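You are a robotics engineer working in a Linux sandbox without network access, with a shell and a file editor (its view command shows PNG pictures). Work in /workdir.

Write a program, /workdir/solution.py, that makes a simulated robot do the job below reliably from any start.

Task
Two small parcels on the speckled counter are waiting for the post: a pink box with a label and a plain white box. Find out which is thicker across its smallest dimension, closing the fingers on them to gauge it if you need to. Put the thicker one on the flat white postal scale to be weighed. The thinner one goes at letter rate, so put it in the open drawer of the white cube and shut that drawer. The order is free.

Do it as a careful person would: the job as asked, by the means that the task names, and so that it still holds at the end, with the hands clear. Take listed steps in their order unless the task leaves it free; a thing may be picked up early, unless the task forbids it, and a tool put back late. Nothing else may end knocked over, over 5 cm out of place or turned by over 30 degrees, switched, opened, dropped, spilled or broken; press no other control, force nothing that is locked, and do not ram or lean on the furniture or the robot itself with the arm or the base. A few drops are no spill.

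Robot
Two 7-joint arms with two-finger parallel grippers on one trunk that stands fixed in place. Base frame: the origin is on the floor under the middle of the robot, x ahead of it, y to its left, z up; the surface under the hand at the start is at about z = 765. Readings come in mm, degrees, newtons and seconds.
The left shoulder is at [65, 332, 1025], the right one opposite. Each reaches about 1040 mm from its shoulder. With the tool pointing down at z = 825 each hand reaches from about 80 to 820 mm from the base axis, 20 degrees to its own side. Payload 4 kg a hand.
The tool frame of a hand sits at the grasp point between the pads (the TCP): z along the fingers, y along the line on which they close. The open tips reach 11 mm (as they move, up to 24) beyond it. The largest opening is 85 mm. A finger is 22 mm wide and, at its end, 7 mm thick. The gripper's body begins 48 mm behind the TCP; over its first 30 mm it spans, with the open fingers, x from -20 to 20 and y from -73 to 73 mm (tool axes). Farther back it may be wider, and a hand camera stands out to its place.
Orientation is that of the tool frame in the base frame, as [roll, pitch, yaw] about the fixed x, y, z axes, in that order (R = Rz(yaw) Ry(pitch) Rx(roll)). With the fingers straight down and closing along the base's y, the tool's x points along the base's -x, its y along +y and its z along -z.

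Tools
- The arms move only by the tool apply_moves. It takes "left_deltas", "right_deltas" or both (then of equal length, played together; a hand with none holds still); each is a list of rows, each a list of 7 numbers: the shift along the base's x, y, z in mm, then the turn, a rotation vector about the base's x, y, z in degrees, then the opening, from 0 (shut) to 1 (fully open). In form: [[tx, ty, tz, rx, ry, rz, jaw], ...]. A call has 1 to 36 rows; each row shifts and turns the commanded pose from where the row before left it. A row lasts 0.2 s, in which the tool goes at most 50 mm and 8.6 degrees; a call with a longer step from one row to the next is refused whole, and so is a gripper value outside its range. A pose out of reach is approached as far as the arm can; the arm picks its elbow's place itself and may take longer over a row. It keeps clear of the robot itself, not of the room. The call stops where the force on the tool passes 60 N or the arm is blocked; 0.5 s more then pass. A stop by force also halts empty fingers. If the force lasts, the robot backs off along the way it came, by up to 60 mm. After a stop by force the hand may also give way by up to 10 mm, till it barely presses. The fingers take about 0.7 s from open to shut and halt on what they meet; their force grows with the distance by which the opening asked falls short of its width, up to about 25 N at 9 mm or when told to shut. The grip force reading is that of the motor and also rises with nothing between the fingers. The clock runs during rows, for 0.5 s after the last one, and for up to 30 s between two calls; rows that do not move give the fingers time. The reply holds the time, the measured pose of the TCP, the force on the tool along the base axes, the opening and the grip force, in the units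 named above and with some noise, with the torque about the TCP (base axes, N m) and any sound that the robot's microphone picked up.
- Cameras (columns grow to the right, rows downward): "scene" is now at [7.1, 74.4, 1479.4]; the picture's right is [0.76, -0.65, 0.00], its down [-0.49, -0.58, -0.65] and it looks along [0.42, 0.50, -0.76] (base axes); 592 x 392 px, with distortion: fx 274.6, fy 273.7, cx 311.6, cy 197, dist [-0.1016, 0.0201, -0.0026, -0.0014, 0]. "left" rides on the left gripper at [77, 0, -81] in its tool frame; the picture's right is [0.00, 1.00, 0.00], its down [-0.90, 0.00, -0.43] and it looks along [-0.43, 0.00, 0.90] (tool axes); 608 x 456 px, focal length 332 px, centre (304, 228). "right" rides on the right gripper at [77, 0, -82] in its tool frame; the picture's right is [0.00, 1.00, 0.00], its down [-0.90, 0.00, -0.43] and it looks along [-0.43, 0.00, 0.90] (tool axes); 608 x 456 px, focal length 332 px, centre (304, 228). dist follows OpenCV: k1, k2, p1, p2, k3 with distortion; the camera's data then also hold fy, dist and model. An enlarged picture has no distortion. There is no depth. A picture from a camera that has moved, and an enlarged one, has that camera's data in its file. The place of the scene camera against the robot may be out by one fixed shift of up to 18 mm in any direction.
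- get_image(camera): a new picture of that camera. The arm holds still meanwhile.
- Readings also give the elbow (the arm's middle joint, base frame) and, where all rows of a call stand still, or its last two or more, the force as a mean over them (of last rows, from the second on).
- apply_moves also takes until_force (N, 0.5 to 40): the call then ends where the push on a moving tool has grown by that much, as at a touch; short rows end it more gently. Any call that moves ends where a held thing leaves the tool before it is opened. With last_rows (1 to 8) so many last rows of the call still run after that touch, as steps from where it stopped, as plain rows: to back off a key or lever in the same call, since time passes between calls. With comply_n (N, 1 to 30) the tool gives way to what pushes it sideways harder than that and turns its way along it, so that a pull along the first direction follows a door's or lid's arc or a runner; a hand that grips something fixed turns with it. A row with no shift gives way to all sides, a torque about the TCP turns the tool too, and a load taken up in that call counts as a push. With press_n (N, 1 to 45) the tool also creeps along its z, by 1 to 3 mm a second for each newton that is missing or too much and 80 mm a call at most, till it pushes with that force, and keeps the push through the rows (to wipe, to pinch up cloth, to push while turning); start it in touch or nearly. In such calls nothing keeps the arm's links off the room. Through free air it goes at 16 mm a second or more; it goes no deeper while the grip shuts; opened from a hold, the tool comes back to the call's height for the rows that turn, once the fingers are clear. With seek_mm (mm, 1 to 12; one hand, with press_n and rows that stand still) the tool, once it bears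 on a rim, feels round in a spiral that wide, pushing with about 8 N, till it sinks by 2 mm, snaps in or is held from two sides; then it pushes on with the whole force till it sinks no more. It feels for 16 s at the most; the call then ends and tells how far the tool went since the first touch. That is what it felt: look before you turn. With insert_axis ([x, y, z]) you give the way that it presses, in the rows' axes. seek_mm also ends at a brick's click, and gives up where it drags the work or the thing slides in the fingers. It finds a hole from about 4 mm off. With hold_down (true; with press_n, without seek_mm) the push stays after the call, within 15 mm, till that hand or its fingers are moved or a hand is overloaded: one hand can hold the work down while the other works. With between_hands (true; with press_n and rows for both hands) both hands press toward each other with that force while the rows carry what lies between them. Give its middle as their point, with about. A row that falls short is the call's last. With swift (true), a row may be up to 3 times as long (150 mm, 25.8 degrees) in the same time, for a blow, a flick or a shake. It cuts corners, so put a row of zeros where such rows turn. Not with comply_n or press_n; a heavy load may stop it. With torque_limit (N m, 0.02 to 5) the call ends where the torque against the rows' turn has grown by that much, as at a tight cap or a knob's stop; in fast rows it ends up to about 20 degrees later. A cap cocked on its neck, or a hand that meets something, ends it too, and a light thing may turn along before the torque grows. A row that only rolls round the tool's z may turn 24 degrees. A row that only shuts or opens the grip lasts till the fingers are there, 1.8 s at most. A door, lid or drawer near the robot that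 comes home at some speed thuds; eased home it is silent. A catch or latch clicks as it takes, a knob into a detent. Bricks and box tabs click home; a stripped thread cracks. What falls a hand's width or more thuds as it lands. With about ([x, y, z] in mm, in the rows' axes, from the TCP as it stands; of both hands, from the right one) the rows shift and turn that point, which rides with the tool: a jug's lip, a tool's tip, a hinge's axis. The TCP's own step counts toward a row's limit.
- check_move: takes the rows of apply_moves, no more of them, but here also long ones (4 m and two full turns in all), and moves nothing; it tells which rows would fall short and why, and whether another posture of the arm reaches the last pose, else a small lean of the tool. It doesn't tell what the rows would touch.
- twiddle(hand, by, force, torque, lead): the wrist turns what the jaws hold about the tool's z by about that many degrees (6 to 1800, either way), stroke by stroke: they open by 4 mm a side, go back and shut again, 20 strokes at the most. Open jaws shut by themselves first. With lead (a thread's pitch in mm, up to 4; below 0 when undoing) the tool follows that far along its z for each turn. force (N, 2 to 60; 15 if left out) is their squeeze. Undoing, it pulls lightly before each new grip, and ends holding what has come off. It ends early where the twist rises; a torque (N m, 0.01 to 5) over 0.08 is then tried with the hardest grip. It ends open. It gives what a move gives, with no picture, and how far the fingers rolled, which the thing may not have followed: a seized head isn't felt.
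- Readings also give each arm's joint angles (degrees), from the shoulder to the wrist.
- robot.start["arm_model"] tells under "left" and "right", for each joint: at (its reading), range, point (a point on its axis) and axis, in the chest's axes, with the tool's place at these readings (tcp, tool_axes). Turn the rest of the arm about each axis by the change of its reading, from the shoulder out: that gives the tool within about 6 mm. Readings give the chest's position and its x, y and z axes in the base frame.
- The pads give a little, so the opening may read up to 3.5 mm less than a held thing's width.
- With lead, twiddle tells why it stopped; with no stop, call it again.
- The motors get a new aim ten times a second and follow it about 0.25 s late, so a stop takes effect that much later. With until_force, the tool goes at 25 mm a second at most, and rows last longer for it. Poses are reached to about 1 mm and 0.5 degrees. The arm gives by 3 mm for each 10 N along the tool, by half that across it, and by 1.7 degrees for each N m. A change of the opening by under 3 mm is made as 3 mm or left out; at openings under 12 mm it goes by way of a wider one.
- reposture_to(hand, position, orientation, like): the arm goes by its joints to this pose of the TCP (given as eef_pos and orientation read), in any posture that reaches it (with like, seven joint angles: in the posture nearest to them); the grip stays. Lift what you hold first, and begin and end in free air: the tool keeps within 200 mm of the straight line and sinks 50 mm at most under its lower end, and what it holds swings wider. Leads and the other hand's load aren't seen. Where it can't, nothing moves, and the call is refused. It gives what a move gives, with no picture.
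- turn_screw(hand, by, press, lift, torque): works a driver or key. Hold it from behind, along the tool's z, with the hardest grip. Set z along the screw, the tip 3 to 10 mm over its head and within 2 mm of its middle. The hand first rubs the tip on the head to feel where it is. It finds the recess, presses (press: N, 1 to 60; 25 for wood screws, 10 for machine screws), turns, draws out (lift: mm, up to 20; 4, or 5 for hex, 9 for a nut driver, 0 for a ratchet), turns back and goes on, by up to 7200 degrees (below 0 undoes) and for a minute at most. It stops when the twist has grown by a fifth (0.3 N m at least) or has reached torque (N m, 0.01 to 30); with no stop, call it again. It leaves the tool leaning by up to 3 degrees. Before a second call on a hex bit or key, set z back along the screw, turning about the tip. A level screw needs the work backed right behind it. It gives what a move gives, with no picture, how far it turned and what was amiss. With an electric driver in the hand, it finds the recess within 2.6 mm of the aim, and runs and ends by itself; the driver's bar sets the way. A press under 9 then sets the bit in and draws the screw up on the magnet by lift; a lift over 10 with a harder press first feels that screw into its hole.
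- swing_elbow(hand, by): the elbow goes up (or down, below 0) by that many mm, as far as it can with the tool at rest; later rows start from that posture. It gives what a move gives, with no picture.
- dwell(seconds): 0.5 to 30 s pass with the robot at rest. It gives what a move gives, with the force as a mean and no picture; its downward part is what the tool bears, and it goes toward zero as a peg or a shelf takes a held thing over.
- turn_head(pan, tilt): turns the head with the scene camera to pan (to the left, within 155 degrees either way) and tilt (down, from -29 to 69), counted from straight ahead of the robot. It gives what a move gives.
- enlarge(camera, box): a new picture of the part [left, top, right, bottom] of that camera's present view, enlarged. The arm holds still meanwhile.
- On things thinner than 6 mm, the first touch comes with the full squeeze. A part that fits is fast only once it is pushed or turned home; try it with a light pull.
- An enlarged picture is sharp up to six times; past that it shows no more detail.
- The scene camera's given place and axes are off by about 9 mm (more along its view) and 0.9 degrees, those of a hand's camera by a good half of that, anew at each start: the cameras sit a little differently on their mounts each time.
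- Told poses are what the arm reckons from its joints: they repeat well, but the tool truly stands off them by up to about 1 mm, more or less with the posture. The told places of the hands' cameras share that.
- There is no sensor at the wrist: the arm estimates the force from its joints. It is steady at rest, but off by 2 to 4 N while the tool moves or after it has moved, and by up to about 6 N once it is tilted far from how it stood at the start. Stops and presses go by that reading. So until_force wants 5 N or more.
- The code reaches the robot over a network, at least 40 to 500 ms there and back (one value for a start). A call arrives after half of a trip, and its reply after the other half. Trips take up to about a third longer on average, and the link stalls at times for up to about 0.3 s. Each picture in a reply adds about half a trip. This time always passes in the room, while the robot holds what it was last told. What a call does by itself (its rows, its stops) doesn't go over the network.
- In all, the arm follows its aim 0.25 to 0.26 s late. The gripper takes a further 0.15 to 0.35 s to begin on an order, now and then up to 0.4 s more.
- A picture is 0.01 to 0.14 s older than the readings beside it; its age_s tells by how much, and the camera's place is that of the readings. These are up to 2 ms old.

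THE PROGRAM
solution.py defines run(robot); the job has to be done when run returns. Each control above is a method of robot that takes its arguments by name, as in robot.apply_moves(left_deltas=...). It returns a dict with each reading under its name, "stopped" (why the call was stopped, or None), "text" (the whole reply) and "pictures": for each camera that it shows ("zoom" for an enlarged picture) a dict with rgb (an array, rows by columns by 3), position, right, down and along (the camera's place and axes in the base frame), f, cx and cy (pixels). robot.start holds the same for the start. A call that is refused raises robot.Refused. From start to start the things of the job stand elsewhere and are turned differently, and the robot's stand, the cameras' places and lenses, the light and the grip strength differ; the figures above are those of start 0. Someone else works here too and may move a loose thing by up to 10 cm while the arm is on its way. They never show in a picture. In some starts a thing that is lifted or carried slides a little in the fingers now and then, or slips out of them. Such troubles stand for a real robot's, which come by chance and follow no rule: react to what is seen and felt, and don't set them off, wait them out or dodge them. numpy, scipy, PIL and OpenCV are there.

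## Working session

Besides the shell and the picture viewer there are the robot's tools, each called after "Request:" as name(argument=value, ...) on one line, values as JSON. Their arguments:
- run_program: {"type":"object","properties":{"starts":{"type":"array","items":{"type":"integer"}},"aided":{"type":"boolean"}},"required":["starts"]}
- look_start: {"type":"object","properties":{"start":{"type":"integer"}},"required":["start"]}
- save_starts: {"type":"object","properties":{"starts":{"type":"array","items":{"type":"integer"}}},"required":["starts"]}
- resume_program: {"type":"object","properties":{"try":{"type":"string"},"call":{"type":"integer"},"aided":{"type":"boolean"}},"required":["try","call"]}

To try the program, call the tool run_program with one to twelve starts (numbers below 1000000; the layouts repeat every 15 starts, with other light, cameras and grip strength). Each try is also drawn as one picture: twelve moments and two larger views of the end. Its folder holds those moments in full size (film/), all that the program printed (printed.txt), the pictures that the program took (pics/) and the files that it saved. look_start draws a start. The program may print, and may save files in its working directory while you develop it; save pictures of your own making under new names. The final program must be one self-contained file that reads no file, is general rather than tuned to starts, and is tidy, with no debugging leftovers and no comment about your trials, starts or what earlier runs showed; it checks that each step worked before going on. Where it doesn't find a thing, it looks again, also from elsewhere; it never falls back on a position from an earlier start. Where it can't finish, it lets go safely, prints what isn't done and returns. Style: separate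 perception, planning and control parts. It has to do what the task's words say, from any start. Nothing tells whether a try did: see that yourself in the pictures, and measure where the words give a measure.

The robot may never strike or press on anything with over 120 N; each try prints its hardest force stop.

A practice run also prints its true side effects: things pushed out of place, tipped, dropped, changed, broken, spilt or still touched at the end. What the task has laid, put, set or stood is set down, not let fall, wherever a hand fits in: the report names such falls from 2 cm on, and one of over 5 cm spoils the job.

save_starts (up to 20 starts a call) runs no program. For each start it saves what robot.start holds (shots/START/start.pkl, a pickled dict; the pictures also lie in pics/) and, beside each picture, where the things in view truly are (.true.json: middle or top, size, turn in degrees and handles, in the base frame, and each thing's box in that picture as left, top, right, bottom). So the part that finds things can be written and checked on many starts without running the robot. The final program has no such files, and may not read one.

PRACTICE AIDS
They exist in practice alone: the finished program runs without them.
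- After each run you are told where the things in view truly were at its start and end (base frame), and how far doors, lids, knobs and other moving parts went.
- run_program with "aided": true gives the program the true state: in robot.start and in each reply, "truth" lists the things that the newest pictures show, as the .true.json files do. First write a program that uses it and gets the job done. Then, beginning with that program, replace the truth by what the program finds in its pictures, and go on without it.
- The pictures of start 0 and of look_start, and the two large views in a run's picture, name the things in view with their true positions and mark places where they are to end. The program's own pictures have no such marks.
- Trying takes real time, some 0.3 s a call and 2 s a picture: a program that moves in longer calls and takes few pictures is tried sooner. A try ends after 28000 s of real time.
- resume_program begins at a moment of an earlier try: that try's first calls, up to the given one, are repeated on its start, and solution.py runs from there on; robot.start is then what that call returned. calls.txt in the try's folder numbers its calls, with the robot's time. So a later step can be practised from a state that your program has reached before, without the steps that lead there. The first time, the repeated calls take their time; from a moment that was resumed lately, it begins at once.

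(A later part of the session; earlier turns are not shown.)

```bash
cd /workdir && cat build.sh && wc -l src/*.py && cat src/a_head.py src/b_view.py
```

```text
#!/bin/bash
cd /workdir
if [ "$1" = final ]; then cat src/[a-y]_*.py > solution.py; else cat src/[a-z]_*.py $1 > solution.py; fi
python3 -c "import ast;ast.parse(open('solution.py').read())" && wc -l solution.py
  279 src/a_head.py
  167 src/b_view.py
  114 src/c_fit.py
  136 src/d_find.py
  227 src/e_plan.py
  102 src/f_ctl.py
  258 src/g_job.py
   53 src/z_dev.py
 1336 total
"""Sort two parcels by thickness: the thicker onto the postal scale, the thinner into the drawer.

The left hand does the work and its camera does the looking. The parts are geometry, known shapes,
perception (pictures -> things), planning (things -> hand poses), control (poses -> robot calls)
and the job, which ties them together.
Lengths are in mm, angles in degrees, forces in N, all in the base frame unless said otherwise.
"""
import itertools
from dataclasses import dataclass, replace
from functools import cached_property

import cv2
import numpy as np
from scipy.optimize import least_squares
from scipy.spatial.transform import Rotation

# ======================================================================================================================
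# Geometry
# ======================================================================================================================

UP = np.array([0.0, 0.0, 1.0])
LEVEL = np.array([1.0, 1.0, 0.0])
CORNERS = np.array(list(itertools.product((-0.5, 0.5), repeat=3)))
SHOULDER = np.array([65.0, 332.0, 1025.0])


def turn(axis, degrees):
    """Rotation matrix about 'x', 'y' or 'z'; for an array of angles, one matrix each."""
    vector = np.multiply.outer(degrees, np.eye(3)["xyz".index(axis)])
    return Rotation.from_rotvec(vector, degrees=True).as_matrix()


def bearing(vector):
    return float(np.degrees(np.arctan2(vector[1], vector[0])))


def wrap(angle):
    return (angle + 180) % 360 - 180


def span(a, b):
    """The distance between two points as seen from above."""
    return np.linalg.norm((a - b)[..., :2], axis=-1)


@dataclass(frozen=True)
class Box:
    """A cuboid; the columns of axes are the directions of its three sizes."""
    centre: np.ndarray
    size: np.ndarray
    axes: np.ndarray

    @staticmethod
    def between(xs, ys, zs):
        bounds = np.sort(np.array([xs, ys, zs], float))
        return Box(bounds.mean(1), bounds[:, 1] - bounds[:, 0], np.eye(3))

    def to_world(self, points):
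        return self.centre + np.asarray(points, float) @ self.axes.T

    def to_local(self, points):
        return (np.asarray(points, float) - self.centre) @ self.axes

    def placed(self, origin, axes):
        """This box, given in the frame (origin, axes), in that frame's parent."""
        return Box(origin + axes @ self.centre, self.size, axes @ self.axes)

    def seen_from(self, origin, axes):
        """The inverse of placed."""
        return Box(axes.T @ (self.centre - origin), self.size, axes.T @ self.axes)

    def covers(self, points, margin=0.0):
        """Whether points lie over or under this upright box, widened by the margin."""
        return (np.abs(self.to_local(points)) <= self.size / 2 + margin)[..., :2].all(-1)

    def upright(self):
        """The same cuboid with its most vertical axis last, pointing up, and its shorter side first."""
        up = int(np.abs(self.axes[2]).argmax())
        order = sorted(set(range(3)) - {up}, key=lambda i: self.size[i]) + [up]
        x, z = self.axes[:, order[0]], self.axes[:, up] * np.sign(self.axes[2, up])
        return Box(self.centre, self.size[order], np.column_stack([x, np.cross(z, x), z]))

    @property
    def corners(self):
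        return self.to_world(CORNERS * self.size)

    @property
    def top(self):
        return float(self.corners[:, 2].max())

    @property
    def bottom(self):
        return float(self.corners[:, 2].min())

    @property
    def yaw(self):
        return bearing(self.axes[:, 0])

    @property
    def tilt(self):
        return float(np.degrees(np.arccos(min(1.0, np.abs(self.axes[2]).max()))))


def gaps(movers, obstacles, shifts=np.zeros((1, 3))):
    """For each shift of the moving boxes, their least gap to the obstacles along separating axes."""
    ours, theirs = (np.array([box.axes.T for box in boxes]) for boxes in (movers, obstacles))
    ours, theirs = np.broadcast_arrays(ours[:, None], theirs[None])
    across = np.cross(ours[:, :, :, None], theirs[:, :, None]).reshape(*ours.shape[:2], 9, 3)
    axes = np.concatenate([ours, theirs, across + 1e-9], 2)
    axes /= np.linalg.norm(axes, axis=-1, keepdims=True)
    extent = (np.einsum("moak,mk->moa", np.abs(axes @ ours.swapaxes(2, 3)), [box.size / 2 for box in movers])
              + np.einsum("moak,ok->moa", np.abs(axes @ theirs.swapaxes(2, 3)), [box.size / 2 for box in obstacles]))
    offsets = np.array([[mover.centre - obstacle.centre for obstacle in obstacles] for mover in movers])
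    apart = np.einsum("moak,mok->moa", axes, offsets)[..., None] + axes @ shifts.T
    return (np.abs(apart) - extent[..., None]).max(2).min((0, 1))


@dataclass(frozen=True)
class Pose:
    """A pose of the hand. Heading is the bearing of its camera side; at no tilt and roll the fingers point down."""
    position: np.ndarray
    heading: float
    tilt: float = 0.0
    roll: float = 0.0

    @staticmethod
    def of(position, axes):
        """The pose with these axes, its heading counted from the middle of the wrist's range."""
        roll, pitch, yaw = Rotation.from_matrix(axes).as_euler("xyz", degrees=True)
        position = np.array(position, float)
        middle = bearing(position - SHOULDER)
        return Pose(position, middle + wrap(yaw - middle), -pitch, wrap(roll - 180))

    @cached_property
    def axes(self):
        return Rotation.from_euler("xyz", [self.roll + 180, -self.tilt, self.heading], degrees=True).as_matrix()

    @property
    def angles(self):
        return np.array([self.heading, self.tilt, self.roll])

    @property
    def twist(self):
        """How far the wrist is turned from the middle of its range."""
        return abs(self.heading - bearing(self.position - SHOULDER))

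    def shifted(self, shift):
        return replace(self, position=self.position + shift)

    def at_height(self, height):
        return replace(self, position=self.position * LEVEL + UP * height)

    def carry(self, box):
        """A box that rides with the hand, in the base frame."""
        return box.placed(self.position, self.axes)

    def steps_to(self, goal, stride, swing=6.5):
        """Evenly spaced poses up to the goal, at most so many mm and degrees apart."""
        shift, change = goal.position - self.position, goal.angles - self.angles
        count = int(np.ceil(max(np.linalg.norm(shift) / stride, np.linalg.norm(change) / swing, 1)))
        return [Pose(self.position + shift * share, *(self.angles + change * share))
                for share in np.arange(1, count + 1) / count]


# ======================================================================================================================
# Known shapes: the hand and the furniture. Their places come from the pictures.
# ======================================================================================================================

COUNTER_HEIGHT = 765.0
TRAVEL_HEIGHT = COUNTER_HEIGHT + 240  # the fingers pass over the drawer, the forearm under the lamp
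MAX_OPENING = 85.0
MAX_TWIST = 150.0
SCALE_SIZE = np.array([170.0, 220.0, 17.0])
SCALE_PAN = Box.between((-73, 73), (-52, 88), (0, 9.5))  # in the scale's frame, whose display is towards -y
SCALE_DISPLAY = Box.between((-28, 28), (-98, -76), (8, 9))


def finger_reach(opening):
    """How far the fingertips stand beyond the TCP."""
    return float(np.interp(opening, [0, 20, 40, 60, 72, 85], [24, 23.5, 21.5, 18, 15, 11]))


def hand_parts(opening):
    """The gripper and the wrist as boxes in the tool frame; the fingertips come first, then the rest of the fingers."""
    half, tip = opening / 2, finger_reach(opening)
    knuckle = np.interp(opening, [0, MAX_OPENING], [56, 75])
    return ([Box.between((-11, 11), (side * half, side * (half + 13)), (tip, tip - 38)) for side in (-1, 1)]
            + [Box.between((-19, 19), (side * half, side * (half + 32)), (tip - 36, -50)) for side in (-1, 1)]
            + [Box.between((-20, 20), (-knuckle, knuckle), (-46, -92)),  # linkage
               Box.between((-38, 38), (-38, 38), (-92, -260)),           # body
               Box.between((-48, 48), (-48, 48), (-260, -360)),          # wrist joint
               Box.between((38, 99), (-15, 15), (-77, -125)),            # camera on its stalk
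               Box.between((38, 78), (-48, 48), (-133, -162)),           # housing above the camera
               Box.between((-55, -38), (-15, 15), (-80, -120))])         # block opposite the camera


def finger_parts(opening):
    """What the hand's own camera may see of the gripper, as boxes in the tool frame."""
    inner, tip = max(opening / 2 - 22, 0), finger_reach(opening)
    links = [Box.between((-20, 20), (side * inner, side * 76), (tip - 50, -75)) for side in (-1, 1)]
    return hand_parts(opening)[:4] + links


@dataclass(frozen=True)
class Cube:
    """The white cube. Its frame starts on the counter under its middle; the lower drawer opens towards -x."""
    origin: np.ndarray
    yaw: float
    opening: float

    FRONT, FLOOR, RIM, HALF_INSIDE = -172.0, 21.0, 164.0, 136.0

    def to_world(self, points):
        return self.origin + np.asarray(points, float) @ turn("z", self.yaw).T

    def boxes(self, *bounds):
        return [Box.between(*each).placed(self.origin, turn("z", self.yaw)) for each in bounds]

    @property
    def drawer_face(self):
        return self.FRONT - self.opening

    @property
    def drawer_middle(self):
        """Halfway along the part of the drawer that is open to the top."""
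        return (self.drawer_face + 12 + self.FRONT) / 2

    @property
    def drawer_floor(self):
        inside = (-self.HALF_INSIDE, self.HALF_INSIDE)
        return self.boxes(((self.drawer_face + 12, self.drawer_face + 304), inside, (14, self.FLOOR)))[0]

    @property
    def parts(self):
        face = self.drawer_face
        return self.boxes(((face, face + 11), (-148, 148), (14, 170)),                       # drawer front
                          ((face - 31, face), (-35, 35), (85, 99)),                          # its handle
                          ((face, -160), (-144, -self.HALF_INSIDE), (14, self.RIM)),         # drawer sides
                          ((face, -160), (144, self.HALF_INSIDE), (14, self.RIM)),
                          ((-160, 160), (-162, -148), (0, 346)),                             # sides of the case
                          ((-160, 160), (162, 148), (0, 346)),
                          ((self.FRONT, 160), (-150, 150), (174, 346)),                      # upper drawer
                          ((self.FRONT - 31, self.FRONT), (-35, 35), (245, 259)),            # its handle
                          ((-182, 160), (-179, 162), (346, 800)),                            # things on top
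                          ((-420, 160), (118, 400), (285, 800)))                             # basket on the wall

    @staticmethod
    def outline(openings):
        """For each opening, the edges that show from above, ahead and the right, as pairs of points."""
        case = [((-160, -162, 0), (0, -162, 0)), ((0, -162, 0), (160, -162, 0)),
                ((-160, -162, 0), (-160, -162, 170)), ((-160, -162, 170), (-160, -162, 346)),
                ((-172, -148, 174), (-172, -148, 330)), ((-172, -148, 174), (-172, 0, 174))]
        sides = [((-160, y, z), (-160, y, z)) for y, z in ((-143, 16), (-143, 163), (-137, 163), (143, 163))]
        front = [((x, y, 170), (x, y + 148, 170)) for x in (-172, -163) for y in (-148, 0)]
        front += [((x, -148, 14), (x, -148, 170)) for x in (-171, -162)]
        slides = np.array([(0, 0)] * len(case) + [(1, 0)] * len(sides) + [(1, 1)] * len(front))
        return np.array(case + sides + front, float) - np.multiply.outer(openings, slides[..., None] * [1, 0, 0])


@dataclass
class Scene:
    """Where the things were last seen; the parcels go by their colours."""
    cube: Cube
    scale: Box
    parcels: dict

    @property
    def pan(self):
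        return SCALE_PAN.placed(self.scale.centre, self.scale.axes)

    def obstacles(self, apart_from=None, above=COUNTER_HEIGHT):
        """The things that stand higher than a surface at this level, but for one of the parcels."""
        others = [box for colour, box in self.parcels.items() if colour != apart_from]
        return [box for box in self.cube.parts + [self.scale] + others if box.top > above + 8]

    def ground(self, points):
        """The height of the surface that a parcel would rest on at these points."""
        surfaces = [self.scale, self.cube.drawer_floor]
        return np.select([box.covers(points) for box in surfaces], [box.top for box in surfaces], COUNTER_HEIGHT)


# ======================================================================================================================
# Perception: pictures and their calibration
# ======================================================================================================================

def blur(image, sigma):
    return cv2.GaussianBlur(image, (0, 0), sigma)


def disc(radius):
    return cv2.getStructuringElement(cv2.MORPH_ELLIPSE, (2 * radius + 1, 2 * radius + 1))


def gradients(image):
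    return cv2.Sobel(image, cv2.CV_32F, 1, 0, scale=1 / 8), cv2.Sobel(image, cv2.CV_32F, 0, 1, scale=1 / 8)


@dataclass(frozen=True, eq=False)
class View:
    """One picture of the hand camera, with the maps worked out from it."""
    picture: dict
    hand: Pose
    opening: float
    mount: np.ndarray  # the camera's mounting error in its own frame: shift and rotation vector
    blinds: tuple = ()  # boxes that block the sight

    @cached_property
    def camera(self):
        """Place and axes of the camera."""
        axes = np.column_stack([self.picture[name] for name in ("right", "down", "along")])
        return (self.picture["position"] + axes @ self.mount[:3],
                axes @ Rotation.from_rotvec(self.mount[3:], degrees=True).as_matrix())

    @cached_property
    def middle(self):
        return np.array([self.picture["cx"], self.picture["cy"]]) - 0.5

    def project(self, points):
        position, axes = self.camera
        local = (points - position) @ axes
        return self.middle + self.picture["f"] * local[..., :2] / np.maximum(local[..., 2:], 1.0)

    def on_counter(self, pixels):
        """Where the rays through these pixels meet the counter."""
        position, axes = self.camera
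        rays = np.column_stack([(pixels - self.middle) / self.picture["f"], np.ones(len(pixels))]) @ axes.T
        return position[:2] + rays[:, :2] * (COUNTER_HEIGHT - position[2]) / rays[:, 2:]

    def sample(self, image, points):
        """Values of a map of this picture at a two-dimensional array of points; zero outside it."""
        return cv2.remap(image, self.project(points).astype(np.float32), None, cv2.INTER_LINEAR)

    def sees(self, points):
        return self.sample(self.free.astype(np.float32), points) > 0.99

    def silhouette(self, boxes):
        mask = np.zeros(self.grey.shape, np.uint8)
        for box in boxes:
            pixels = np.clip(self.project(box.corners), -3000, 3000).astype(np.int32)
            cv2.fillConvexPoly(mask, cv2.convexHull(pixels), 1)
        return mask

    @cached_property
    def rgb(self):
        return np.asarray(self.picture["rgb"], np.float32)

    @cached_property
    def grey(self):
        return np.log(self.rgb.mean(2) + 10)

    @cached_property
    def free(self):
        """True where neither the dark fingers nor the blinds are in the way."""
        near = self.silhouette(map(self.hand.carry, finger_parts(self.opening)))
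        shade = blur(self.rgb.max(2), 1.0)
        dark = (shade < 1.4 * np.percentile(shade[near > 0], 25) + 10).astype(np.uint8) & cv2.dilate(near, disc(15))
        hidden = cv2.morphologyEx(dark, cv2.MORPH_CLOSE, disc(12)) | self.silhouette(self.blinds)
        return np.pad(cv2.dilate(hidden, disc(5))[2:-2, 2:-2] == 0, 2)

    @cached_property
    def tint(self):
        """Red and blue against green, free of the picture's colour cast."""
        colour = np.log(blur(self.rgb, 1.0) + 10)
        tint = colour[..., ::2] - colour[..., 1:2]
        return tint - np.median(tint[self.free], 0)

    @cached_property
    def pink_patches(self):
        """Masks of the pink things, and of the labels on them."""
        bare = (self.tint[..., 0] > 0.18) & (self.tint[..., 1] > 0.01) & self.free
        bare = cv2.morphologyEx(bare.astype(np.uint8), cv2.MORPH_OPEN, np.ones((3, 3), np.uint8))
        whole = bare.copy()
        for outline in cv2.findContours(bare, cv2.RETR_EXTERNAL, cv2.CHAIN_APPROX_SIMPLE)[0]:
            cv2.fillConvexPoly(whole, cv2.convexHull(outline), 1)
        inner = cv2.erode(whole, disc(2))
        return whole, (cv2.dilate(inner & (1 - bare), disc(4)) & inner) > 0

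    @cached_property
    def pink(self):
        """One where the picture shows a pink thing."""
        return blur(self.pink_patches[0].astype(np.float32), 1.5)

    @cached_property
    def white(self):
        """One where the picture shows a plain surface that is not pink: no speckles, at most straight edges."""
        dx, dy = gradients(blur(self.grey, 1.3))
        xx, xy, yy = (blur(product, 2.5) for product in (dx * dx, dx * dy, dy * dy))
        speckle = np.sqrt(np.maximum((xx + yy) / 2 - np.hypot((xx - yy) / 2, xy), 0))
        grain = np.percentile(speckle[self.free], 5)
        return np.clip((grain + 0.0035 - speckle) / 0.002, 0, 1).astype(np.float32) * (1 - self.pink)

    @cached_property
    def edges(self):
        """Per pixel, an edge's direction as a doubled angle, whatever its contrast, and whether it is in sight.

        There is one map for each slack, the blur in pixels that lets a rough guess feel an edge.
        """
        slopes = [gradients(blur(self.grey, 1.0)), gradients(blur(self.tint[..., 0], 0.7))]
        power = sum(dx * dx + dy * dy for dx, dy in slopes)
        scale = (self.free & ~self.pink_patches[1]) / (0.5 * power + blur(power, 2.5) + 0.005 ** 2)
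        sharp = np.dstack([sum(dx * dx - dy * dy for dx, dy in slopes) * scale,
                           sum(2 * dx * dy for dx, dy in slopes) * scale, self.free]).astype(np.float32)
        return {0: sharp, **{slack: blur(sharp, slack) for slack in (1.5, 3)}}


def grid(height, cell):
    """A level raster of points over the stretch of counter that the left hand can work on."""
    xs, ys = np.meshgrid(np.arange(120.0, 900.0, cell), np.arange(-200.0, 1020.0, cell))
    return np.dstack([xs, ys, np.full(xs.shape, height)])


def speckle_features(view, cell=1.5):
    """Places on the counter and descriptors of distinctive spots, looked for in a plan view of the picture."""
    points = grid(COUNTER_HEIGHT, cell)
    plan = view.sample(view.grey, points)
    contrast = np.clip(128 + 500 * (plan - blur(plan, 8)), 0, 255).astype(np.uint8)
    usable = cv2.erode(view.sees(points).astype(np.uint8), disc(12))
    spots, descriptors = cv2.SIFT_create(1500, enable_precise_upscale=True).detectAndCompute(contrast, usable)
    return points[0, 0] + cell * np.array([(*spot.pt, 0) for spot in spots]).reshape(-1, 3), descriptors


def calibrate_mount(views):
    """The camera's mounting error at which the counter's speckles coincide in all views."""
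    features = [speckle_features(view) for view in views]
    pairs = []
    for a, b in itertools.combinations(range(len(views)), 2):
        (places_a, found_a), (places_b, found_b) = features[a], features[b]
        if min(len(places_a), len(places_b)) < 2:
            continue
        matches = [(best.queryIdx, best.trainIdx) for best, second in cv2.BFMatcher().knnMatch(found_a, found_b, k=2)
                   if best.distance < 0.75 * second.distance
                   and span(places_a[best.queryIdx], places_b[best.trainIdx]) < 80]
        if len(matches) >= 8:
            i, j = np.array(matches)[::1 + len(matches) // 60].T
            pairs.append((a, views[a].project(places_a[i]), b, views[b].project(places_b[j])))

    def misfit(mount, tolerance):
        tried = [replace(view, mount=mount) for view in views]
        misses = [(tried[a].on_counter(in_a) - tried[b].on_counter(in_b)).ravel() for a, in_a, b, in_b in pairs]
        forgiven = [np.sign(miss) * np.sqrt(np.log1p((miss / tolerance) ** 2)) for miss in misses]
        return np.concatenate(forgiven + [mount / [2, 2, 2, 0.25, 0.25, 0.25]])

    mount = np.zeros(6)
    for tolerance in (8.0, 1.5):
        mount = least_squares(misfit, mount, args=(tolerance,)).x
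    return mount
```

```bash
cd /workdir && cat src/c_fit.py src/d_find.py
```

```text
# ======================================================================================================================
# Perception: fitting shapes to pictures. Support is about 0 for nothing and towards 1 for a clear sight of the shape.
# ======================================================================================================================

BOX_EDGES = np.array([(i, i | bit) for i in range(8) for bit in (1, 2, 4) if not i & bit])
BOX_EDGE_FACES = np.sign(CORNERS[BOX_EDGES].sum(1))
EDGE_STOPS = np.linspace(0.1, 0.9, 9, dtype=np.float32)


def edge_support(view, ends, slack):
    """For line segments between pairs of pixels: how well the picture's edges back each, and how much each counts."""
    starts = ends[..., 0, :].astype(np.float32)
    along = ends[..., 1, :].astype(np.float32) - starts
    length = np.linalg.norm(along, axis=-1) + 1e-6
    pixels = starts[..., None, :] + along[..., None, :] * EDGE_STOPS[:, None]
    found = cv2.remap(view.edges[slack], pixels.reshape(len(ends), -1, 2), None, cv2.INTER_LINEAR)
    found = np.einsum("nekc->nec", found.reshape(*length.shape, -1, 3)) / len(EDGE_STOPS)
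    dx, dy = along[..., 0] / length, along[..., 1] / length
    weight = np.minimum(length / 50, 1)
    return (found[..., 0] * (dy * dy - dx * dx) - found[..., 1] * 2 * dx * dy) * weight, found[..., 2] * weight


def box_support(views, colour, centres, sizes, axes, slack):
    """The support for each of many cuboids, from their visible edges and the colour within their outlines."""
    corners = centres[:, None] + (CORNERS * sizes[:, None]) @ axes.transpose(0, 2, 1)
    support, weight = np.zeros(len(centres)), np.ones(len(centres))
    for view in views:
        eye = np.einsum("ni,nij->nj", view.camera[0] - centres, axes)
        facing = (BOX_EDGE_FACES * eye[:, None] > sizes[:, None] / 2).any(-1)
        pixels = view.project(corners)
        backed, counts = ((part * facing).sum(1) for part in edge_support(view, pixels[:, BOX_EDGES], slack))
        inside = (0.55 * pixels + 0.45 * pixels.mean(1, keepdims=True)).astype(np.float32)
        filled = cv2.remap(getattr(view, colour), inside, None, cv2.INTER_LINEAR, borderValue=1).mean(1)
        support += backed - 0.25 * (1 - filled) * counts
        weight += counts
    return support / weight


def cube_support(views, guesses, slack):
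    """The support for the cube at each row of x, y, yaw and drawer opening."""
    ends = Cube.outline(guesses[:, 3]) @ turn("z", guesses[:, 2]).transpose(0, 2, 1)[:, None]
    ends += (guesses[:, :3] * LEVEL + UP * COUNTER_HEIGHT)[:, None, None]
    backed, counts = np.sum([edge_support(view, view.project(ends), slack) for view in views], (0, 3))
    return backed / (counts + 6)


def maximise(score, spread, rounds=9, trials=240):
    """Cross-entropy search round zero for the parameters that score best; those with no spread stay zero."""
    random, free = np.random.default_rng(0), np.flatnonzero(spread)
    best, scatter = np.zeros(len(spread)), np.diag(np.asarray(spread, float)[free] ** 2)
    for _ in range(rounds):
        tried = np.tile(best, (trials, 1))
        tried[1:, free] += random.multivariate_normal(np.zeros(len(free)), scatter, trials - 1, method="cholesky")
        elite = tried[np.argsort(score(tried))[-trials // 10:]]
        best, scatter = elite.mean(0), 0.3 * scatter + 0.7 * np.cov(elite[:, free].T)
    return best, float(score(best[None])[0])


def varied(box, changes):
    """Centres, sizes and axes of a box after rows of shift, turn and growth (from its foot up) in its own axes."""
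    sizes = np.maximum(box.size + changes[:, 6:], 8)
    centres = box.to_world(changes[:, :3] + UP * (sizes - box.size) / 2)
    return centres, sizes, box.axes @ Rotation.from_rotvec(changes[:, 3:6], degrees=True).as_matrix()


def fit_box(views, colour, box, shift, twist, growth=(0, 0, 0), slacks=(1.5, 0), trials=240):
    """The best-supported cuboid within about this shift, twist and growth of a guess, and its support."""
    spread = np.array([*shift, *twist, *growth], float)
    for slack in slacks:
        change, support = maximise(lambda changes: box_support(views, colour, *varied(box, changes), slack),
                                   spread, trials=trials)
        box, spread = Box(*(part[0] for part in varied(box, change[None]))), 0.4 * spread
    return box, support


def fit_size(views, colour, box):
    """Like fit_box for a standing cuboid, but first tries each face over a long way, one at a time."""
    for axis, side in 2 * [(0, 1), (0, -1), (1, 1), (1, -1), (2, 0)]:
        changes = np.zeros((71, 9))
        changes[:, 6 + axis] = np.arange(-35, 36)
        changes[:, axis] = side * changes[:, 6 + axis] / 2
        options = varied(box, changes)
        best = box_support(views, colour, *options, 0).argmax()
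        box = Box(*(part[best] for part in options))
    box, support = fit_box(views, colour, box, (1.5, 1.5, 0), (0, 0, 2), (2, 2, 2), slacks=(0,))
    return box.upright(), support


def fit_cube(views, cube, spread):
    guess, spread = np.array([*cube.origin[:2], cube.yaw, cube.opening]), np.array(spread, float)
    for slack in (1.5, 0):
        change, support = maximise(lambda changes: cube_support(views, guess + changes, slack), spread)
        guess, spread = guess + change, 0.4 * spread
    return Cube(np.array([*guess[:2], COUNTER_HEIGHT]), *guess[2:]), support


def best_guesses(views, colour, feet, sizes, count):
    """Of upright cuboids with these sizes on these spots, turned at random, the few best that are not alike."""
    yaws = np.random.default_rng(1).uniform(0, 180, len(feet))
    centres, axes = feet + UP * sizes / 2, turn("z", yaws)
    rough = np.concatenate([box_support(views, colour, centres[batch], sizes[batch], axes[batch], 3)
                            for batch in np.array_split(np.arange(len(feet)), 1 + len(feet) // 2000)])
    guesses = []
    for _ in range(count):
        i = rough.argmax()
        guesses.append(Box(centres[i], sizes[i], axes[i]))
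        rough[(np.linalg.norm(centres - centres[i], axis=1) < 12) & (np.abs(wrap(2 * (yaws - yaws[i]))) < 24)] = -1
    return guesses


def best_of(fits):
    return max(fits, key=lambda fit: fit[1], default=(None, 0.0))


# ======================================================================================================================
# Perception: finding the things of the job. Each function returns None for what it does not see clearly.
# ======================================================================================================================

CLEAR_SUPPORT = 0.5
TRACK_SUPPORT = 0.43
HELD_SUPPORT = 0.27
CUBE_SUPPORT = 0.4


def colour_votes(views, colour, points):
    """For a raster of points, the share of the near views that show the colour there."""
    sees = [view.sees(points) & (span(points, view.camera[0]) < 480) for view in views]
    votes = sum(seen * view.sample(getattr(view, colour), points) for view, seen in zip(views, sees))
    return (votes / np.maximum(sum(sees), 2)).astype(np.float32)


def peaks(points, strength, count, apart):
    """The places on the counter under the highest values of a map, at least so far apart."""
    places = []
    while len(places) < count and strength.max() > 0:
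        places.append(points.reshape(-1, 3)[strength.argmax()] * LEVEL + UP * COUNTER_HEIGHT)
        strength = np.where(span(points, places[-1]) < apart, 0, strength)
    return places


def scattered(place, deviation, count):
    return place + np.random.default_rng(2).normal(0, deviation, (count, 3)) * LEVEL


def find_cube(views):
    guesses = np.array(list(itertools.product(range(480, 820, 8), range(640, 1000, 8), (-6, 0, 6), (170, 200, 230))))
    rough = np.concatenate([cube_support(views, batch, 3) for batch in np.array_split(guesses, 30)])
    fits = []
    for _ in range(8):
        x, y, yaw, opening = guess = guesses[rough.argmax()]
        fits.append(fit_cube(views, Cube(np.array([x, y, COUNTER_HEIGHT]), yaw, opening), (6, 5, 2, 10)))
        rough[np.abs(guesses - guess).max(1) < 12] = -1
    cube, support = best_of(fits)
    return track_cube(views, cube) if support > CUBE_SUPPORT else None


def track_cube(views, cube):
    """The cube close to where it was; its doubled edges call for several guesses."""
    guesses = [replace(cube, origin=cube.to_world([shift, 0, 0]), opening=cube.opening + shift + slide)
               for shift in (-10, 0, 10) for slide in (-9, 0, 9)]
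    cube, support = best_of(fit_cube(views, guess, (2, 3, 0.5, 3)) for guess in guesses)
    return cube if support > CUBE_SUPPORT else None


def drawer_opening(views, cube):
    """How far the drawer of a cube at a known place stands open."""
    guesses = np.array([(*cube.origin[:2], cube.yaw, opening) for opening in range(0, 240)])
    return float(guesses[cube_support(views, guesses, 0).argmax(), 3])


def find_scale(views):
    """The scale, with its display, which is the darker end, towards its own -y."""
    points = grid(COUNTER_HEIGHT + SCALE_SIZE[2], 3)
    votes = colour_votes(views, "white", points)
    scale, support = best_of(
        fit_box(views, "white", guess, (6, 6, 0), (0, 0, 3))
        for place in peaks(points, cv2.blur(votes, (55, 55)) - cv2.blur(votes, (95, 95)), 5, 120)
        for guess in best_guesses(views, "white", scattered(place, 16, 3000), np.tile(SCALE_SIZE, (3000, 1)), 3))
    if support < CLEAR_SUPPORT:
        return None

    def display_brightness(box):
        patch = box.to_world(SCALE_DISPLAY.to_world(np.concatenate([CORNERS, CORNERS / 2]) * SCALE_DISPLAY.size))[None]
        return -sum((view.sees(patch) * (1 - view.sample(view.white, patch))).sum() for view in views)

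    return min(scale, replace(scale, axes=scale.axes @ turn("z", 180)), key=display_brightness)


def track_scale(view, scale):
    scale, support = fit_box([view], "white", scale, (3, 3, 0), (0, 0, 1))
    return scale if support > HELD_SUPPORT else None


def find_parcel(views, colour, cube, scale):
    """The parcel of this colour on the counter, with its three sizes measured."""
    points = grid(COUNTER_HEIGHT, 3)
    votes = [colour_votes(views, colour, points + UP * height) for height in (15, 50)]
    strength = np.max([blur(vote, 5) - blur(vote, 16) for vote in votes], 0) - 0.1
    taken = np.any([box.covers(points, 10) for box in [scale, cube.drawer_floor] + cube.parts], 0)
    sizes = np.random.default_rng(3).uniform([20, 50, 15], [80, 120, 125], (5000, 3))
    fits = []
    for place in peaks(points, strength * ~taken, 8, 50):
        guesses = best_guesses(views, colour, scattered(place, 8, len(sizes)), sizes, 5)
        rough, _ = best_of(fit_box(views, colour, guess, (4, 4, 0), (0, 0, 6), (8, 8, 8)) for guess in guesses)
        box, support = fit_size(views, colour, rough)
        if 12 < box.size.min() and box.size.max() < 160:
            fits.append((box, support))
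        if best_of(fits)[1] > CLEAR_SUPPORT + 0.15:
            break
    box, support = best_of(fits)
    return box if support > CLEAR_SUPPORT else None


def refind_parcel(views, colour, scene, near, radius):
    """A measured parcel anywhere round a point: on any of its faces, on any surface, or leaning on something."""
    points = grid(COUNTER_HEIGHT + 25, 3)
    cells = points[(colour_votes(views, colour, points) > 0.55) & (span(points, near) < radius)]
    if len(cells) < 10:
        return None
    random = np.random.default_rng(4)
    count = int(np.clip(15 * len(cells), 6000, 80000))
    feet = scattered(cells[random.integers(len(cells), size=count)], 4, count)
    feet[:, 2] = scene.ground(feet)
    size = scene.parcels[colour].size
    sizes = np.array([np.roll(size, turns) for turns in range(3)])[random.integers(3, size=count)]
    fits = [fit_box(views, colour, guess, (6, 6, 1.5), (0, 0, 6))
            for guess in best_guesses(views, colour, feet, sizes, 12)]
    flat, flat_support = best_of(fits)
    leaning, support = best_of(fit_box(views, colour, box, (8, 8, 8), (10, 10, 6), slacks=(3, 1.5, 0), trials=600)
                               for box, _ in sorted(fits, key=lambda fit: -fit[1])[:5])
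    if support < flat_support + 0.04 or leaning.tilt < 3:
        leaning, support = flat, flat_support
    return leaning.upright() if support > CLEAR_SUPPORT else None


def track_parcel(view, colour, box):
    """The parcel if it is within a few mm of where it was."""
    box, support = fit_box([view], colour, box, (3.5, 3.5, 0), (0, 0, 2.5))
    return box if support > TRACK_SUPPORT else None


def track_held(view, colour, held):
    """The parcel between the fingers, in the tool frame; it may have slid along them or swung about the pads."""
    order = np.abs(held.axes).argmax(1)
    axes = held.axes[:, order] * np.sign(held.axes[range(3), order])
    guess = view.hand.carry(Box(held.centre, held.size[order], axes))
    box, support = fit_box([view], colour, guess, (5, 1.5, 9), (0, 5, 1), slacks=(3, 1.5), trials=500)
    return box.seen_from(view.hand.position, view.hand.axes) if support > HELD_SUPPORT else None
```

```bash
cd /workdir && cat src/e_plan.py
```

```text
# ======================================================================================================================
# Planning: hand poses and the ways between them. Each function returns None where it finds no room.
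# ======================================================================================================================

LEAST_ROOM = 3.0
AMPLE_ROOM = 14.0
GRASP_DEPTH = 16.0  # of the TCP under a parcel's top
CARRY_GAP = 40.0    # over the scale's top: more than a parcel can slide in the fingers and still be held
DRAW_BACK = 60.0

HOME = Pose(np.array([400.0, 380.0, 1100.0]), 90)
HOME_POSTURE = [-8, 5, 0, 90, 0, 85, -82]
RIGHT_HAND_REST = np.array([330.0, -400.0, 1120.0])
SURVEY = [Pose(np.array(position, float), *angles) for position, angles in [
    ((380, 450, 1100), (90, 0)), ((330, 180, 1100), (90, 0)), ((620, 130, 1100), (0, 0)), ((640, 420, 1100), (0, 12)),
    ((560, 60, 1100), (-90, 0)), ((500, 330, 1100), (-90, 0)), ((300, 450, 1080), (-90, -15))]]


def survey_poses(attempt):
    """Views over the whole counter from where nothing stands in the way; each further attempt looks from elsewhere."""
    shift = [(0, 0, 0), (60, -70, -50), (-50, -30, -70)][attempt % 3]
    return [replace(pose.shifted(shift), heading=pose.heading * (1 - 0.2 * (attempt % 3))) for pose in SURVEY]


def room_at(pose, parts, obstacles, shifts=np.zeros((1, 3))):
    """The least gap between the obstacles and boxes that ride with the hand, for each shift of the hand."""
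    return gaps([pose.carry(part) for part in parts], obstacles, shifts)


def room_along(poses, parts, obstacles):
    return min(room_at(pose, parts, obstacles)[0]
               for start, goal in zip(poses, poses[1:]) for pose in start.steps_to(goal, 15, 10))


def close_views(scene, point):
    """Three poses that look down on a point of the counter from different sides."""
    poses = []
    for heading in (80, 0, -80):
        pose = Pose(point * LEVEL + turn("z", heading) @ [30, 0, 0] + UP * TRAVEL_HEIGHT, heading)
        pose = replace(pose, position=np.clip(pose.position, [260, -100, 0], [760, scene.cube.origin[1] - 200, 2000]))
        while room_at(pose, hand_parts(MAX_OPENING), scene.obstacles())[0] < 25:
            pose = pose.shifted([0, -10, 0])
        poses.append(pose)
    return poses


def drawer_views(cube):
    """Three poses over the open drawer that between them see all of its floor."""
    across = cube.drawer_middle - 30
    return [Pose(cube.to_world([across, side, TRAVEL_HEIGHT - COUNTER_HEIGHT]), cube.yaw + 90, tilt)
            for side, tilt in ((-110, 12), (-55, 8), (10, 0))]


def side_view(cube):
    """A pose from which the drawer's side shows, however far it is open."""
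    return Pose(cube.to_world([-290, -215, 265]), cube.yaw - 90, -5)


def plan_route(start, goal, parts, obstacles):
    """The shortest way with at most one corner that leaves ample room, or as much as its ends have."""
    needed = min(AMPLE_ROOM, *(room_at(pose, parts, obstacles)[0] - 1 for pose in (start, goal)))
    if needed < 1:
        return None
    height = max(start.position[2], goal.position[2])
    corners = [np.array([x, y, height]) for x in range(280, 700, 50) for y in range(-50, 700, 50)]
    corners.sort(key=lambda corner: span(corner, start.position) + span(corner, goal.position))
    routes = itertools.chain([[goal]], ([replace(end, position=corner), goal]
                                        for corner in corners for end in (goal, start)))
    return next((route for route in routes if all(pose.twist < MAX_TWIST for pose in route[:-1])
                 and room_along([start] + route, parts, obstacles) >= needed), None)


def plan_exit(pose, parts, obstacles, height):
    """The way back along the fingers and up to a height, swerving where that gives more room; and its room."""
    drawn = -pose.axes[:, 2] * np.clip((height - pose.position[2]) / -pose.axes[2, 2], 0, DRAW_BACK)
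    rise = max(height - pose.position[2] - drawn[2], 0)

    def way(swerve, begin, end):
        return np.array([0 * UP, drawn, drawn + UP * min(begin, rise),
                         drawn + swerve + UP * min(end, rise), drawn + swerve + UP * rise])

    def room(ways):
        shares = np.linspace(0, 1, 5)[:, None]
        shifts = ways[:, :-1, None] * (1 - shares) + ways[:, 1:, None] * shares
        return room_at(pose, parts, obstacles, shifts.reshape(-1, 3)).reshape(len(ways), -1)

    ways = way(0 * UP, 0, 0)[None]
    if room(ways)[0, 5:].min() < AMPLE_ROOM and rise > 0:
        swerves = sorted(itertools.product(range(-36, 37, 12), range(-36, 37, 12), [0]), key=np.linalg.norm)
        ways = np.array([way(np.array(swerve), *ramp) for swerve in swerves for ramp in ((0, 45), (20, 55), (0, 90))])
    rooms = np.minimum(room(ways), AMPLE_ROOM)
    best = np.argmax(np.round(rooms[:, 5:].min(1) + rooms.mean(1), 1))
    corners = [shift for shift, last in zip(ways[best][1:], ways[best]) if np.linalg.norm(shift - last) > 1]
    return [pose.shifted(shift) for shift in corners], float(rooms[best].min())


@dataclass(frozen=True)
class Reach:
    """A pose among the things, with the way out from it; the way in is the same backwards."""
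    pose: Pose
    opening: float
    way_out: list
    room: float


def best_reach(options, parts_for, obstacles, height):
    """Of options (cost, pose, opening), the cheapest once a lack of room is added to the cost."""
    def total(cost, room):
        return cost + 2 * max(AMPLE_ROOM - room, 0)

    placed = [(total(cost, room), cost, pose, opening) for cost, pose, opening in options if pose.twist < MAX_TWIST
              for room in room_at(pose, parts_for(opening), obstacles) if room >= LEAST_ROOM]
    best, lowest = None, np.inf
    for bound, cost, pose, opening in sorted(placed, key=lambda option: option[0])[:25]:
        if bound >= lowest:
            break
        way_out, room = plan_exit(pose, parts_for(opening), obstacles, height)
        if room >= LEAST_ROOM and total(cost, room) < lowest:
            best, lowest = Reach(pose, opening, way_out, room), total(cost, room)
    return best


def grasp_options(box):
    """Grasps from above across each side that fits between the fingers, upright or leaning, central or not."""
    for across, side, lean, share in itertools.product((0, 1), (1, -1), (0, 15, -15, 30, -30), (0, 0.25, -0.25)):
        width, length, height = box.size[across], box.size[1 - across], box.size[2]
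        if width > MAX_OPENING - 10:
            continue
        closing, down = side * box.axes[:, across], -box.axes[:, 2]
        along = np.cross(closing, down)
        tips = finger_reach(width) * np.cos(np.radians(lean)) + 11 * abs(np.sin(np.radians(lean)))
        depth = min(GRASP_DEPTH, height - tips - 3.5)
        pose = Pose.of(box.centre + share * length * along + (depth - height / 2) * down,
                       np.column_stack([along, closing, down]) @ turn("y", lean))
        cost = 0.4 * abs(lean) + 0.3 * abs(share * length) + 0.02 * pose.twist
        for opening in {min(width + spare, MAX_OPENING) for spare in (36, 22, 13)}:
            yield cost - 0.01 * opening, pose, opening


def plan_grasp(scene, colour):
    box = scene.parcels[colour]
    return best_reach(grasp_options(box), hand_parts, scene.obstacles(colour, box.bottom) + [box], TRAVEL_HEIGHT)


def hover_over(grasp, box):
    """The pose on the way in at which the fingertips are still just clear of the parcel's top."""
    tips = np.concatenate([grasp.pose.carry(part).corners for part in hand_parts(grasp.opening)[:2]])
    sunk = box.size[2] / 2 - box.to_local(tips)[:, 2].min()
    return grasp.pose.shifted(-grasp.pose.axes[:, 2] * min(sunk + 18, DRAW_BACK))


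@dataclass(frozen=True)
class Place:
    """Somewhere to set a parcel down."""
    name: str
    surface: Box
    spots: list       # points for the parcel's middle, each with its cost
    headings: list    # of the hand, each with its cost
    rim: float        # the height at which the parcel's foot comes in over the place
    way_in: np.ndarray = None  # from over the surface's middle to where the parcel waits before it comes in

    def bears(self, box):
        return (self.surface.covers(box.corners, 4).all() and abs(box.bottom - self.surface.top) < 8 and box.tilt < 6)


def on_the_scale(scene):
    """The parcel comes in over the front edge, long side first: it is least likely to topple should it slip there."""
    pan, facing = scene.pan, scene.scale.axes[:, 0] * np.sign(scene.scale.axes[0, 0])
    headings = [(0, bearing(facing)), (10, bearing(facing) + 90), (10, bearing(facing) - 90)]
    return Place("on the scale", pan, [(0, pan.centre), (8, pan.centre - UP * 0 + [0, -15, 0])], headings,
                 pan.top + CARRY_GAP, -facing * (SCALE_SIZE[0] / 2 + 65))


def in_the_drawer(scene):
    cube = scene.cube
    spots = [(0.2 * abs(x) + 0.05 * abs(y + 25), cube.to_world([cube.drawer_middle + x, y, 0]))
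             for x in (0, -7, -14) for y in (-25, -55, 5, 35)]
    return Place("in the drawer", cube.drawer_floor, spots, [(0, cube.yaw + 90), (10, cube.yaw)],
                 COUNTER_HEIGHT + cube.RIM + 40, cube.to_world([0, -265, 0]) - cube.origin)


def on_the_counter(scene, near):
    """Any free spot of the counter in front of the robot, the nearer the better."""
    surface = Box.between((290, 640), (150, scene.cube.origin[1] - 260), (COUNTER_HEIGHT - 10, COUNTER_HEIGHT))
    points = grid(COUNTER_HEIGHT, 40).reshape(-1, 3)
    free = surface.covers(points, -30) & ~np.any([box.covers(points, 90) for box in scene.obstacles()], 0)
    spots = [(0.05 * span(point, near), point) for point in points[free]]
    return Place("on the counter", surface, spots, [(0, 0), (0, 90), (2, -90)], scene.scale.top + CARRY_GAP)


def plan_release(scene, colour, place, held, hand):
    """Where the hand stands when the parcel it holds rests level on the place."""
    def options():
        standing = hand.carry(held).upright()
        relative = standing.axes.T @ hand.axes
        width = np.abs(held.axes[1]) @ held.size
        for (spot_cost, spot), (heading_cost, heading) in itertools.product(place.spots, place.headings):
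            axes = turn("z", heading - bearing(relative[:, 0])) @ relative
            middle = spot * LEVEL + UP * (place.surface.top + standing.size[2] / 2)
            yield spot_cost + heading_cost, Pose.of(middle - axes @ held.centre, axes), min(width + 13, MAX_OPENING)

    lift = hand.position[2] - hand.carry(held).bottom
    return best_reach(options(), lambda opening: hand_parts(opening) + [held],
                      scene.obstacles(colour, place.surface.top), place.rim + lift)


def plan_carry(scene, colour, held, start, goal):
    """A low way for a held parcel, if it can be had one from which it would fall on nothing but the counter."""
    parts, obstacles = hand_parts(np.abs(held.axes[1]) @ held.size) + [held], scene.obstacles(colour)
    fallen = replace(held, centre=held.centre - start.axes[2] * (start.carry(held).bottom - COUNTER_HEIGHT))
    route = plan_route(start, goal, parts + [fallen], obstacles) or plan_route(start, goal, parts, obstacles)
    if route is None:
        high = [pose.at_height(TRAVEL_HEIGHT + 20) for pose in (start, goal)]
        over = plan_route(*high, parts, obstacles)
        route = over and [high[0]] + over + [goal]
    return route


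def plan_push(cube):
    """For shutting the drawer with closed fingertips beside its handle: the way there, and the pose when it is home."""
    tilt = 55
    tips = finger_reach(0) * np.sin(np.radians(tilt)) + 11 * np.cos(np.radians(tilt))
    before = cube.drawer_face - tips - 20
    way = [Pose(cube.to_world([before, -70, height]), cube.yaw, tilt) for height in (TRAVEL_HEIGHT - COUNTER_HEIGHT, 120)]
    return way, replace(way[-1], position=cube.to_world([cube.FRONT - tips, -70, 120]))
```

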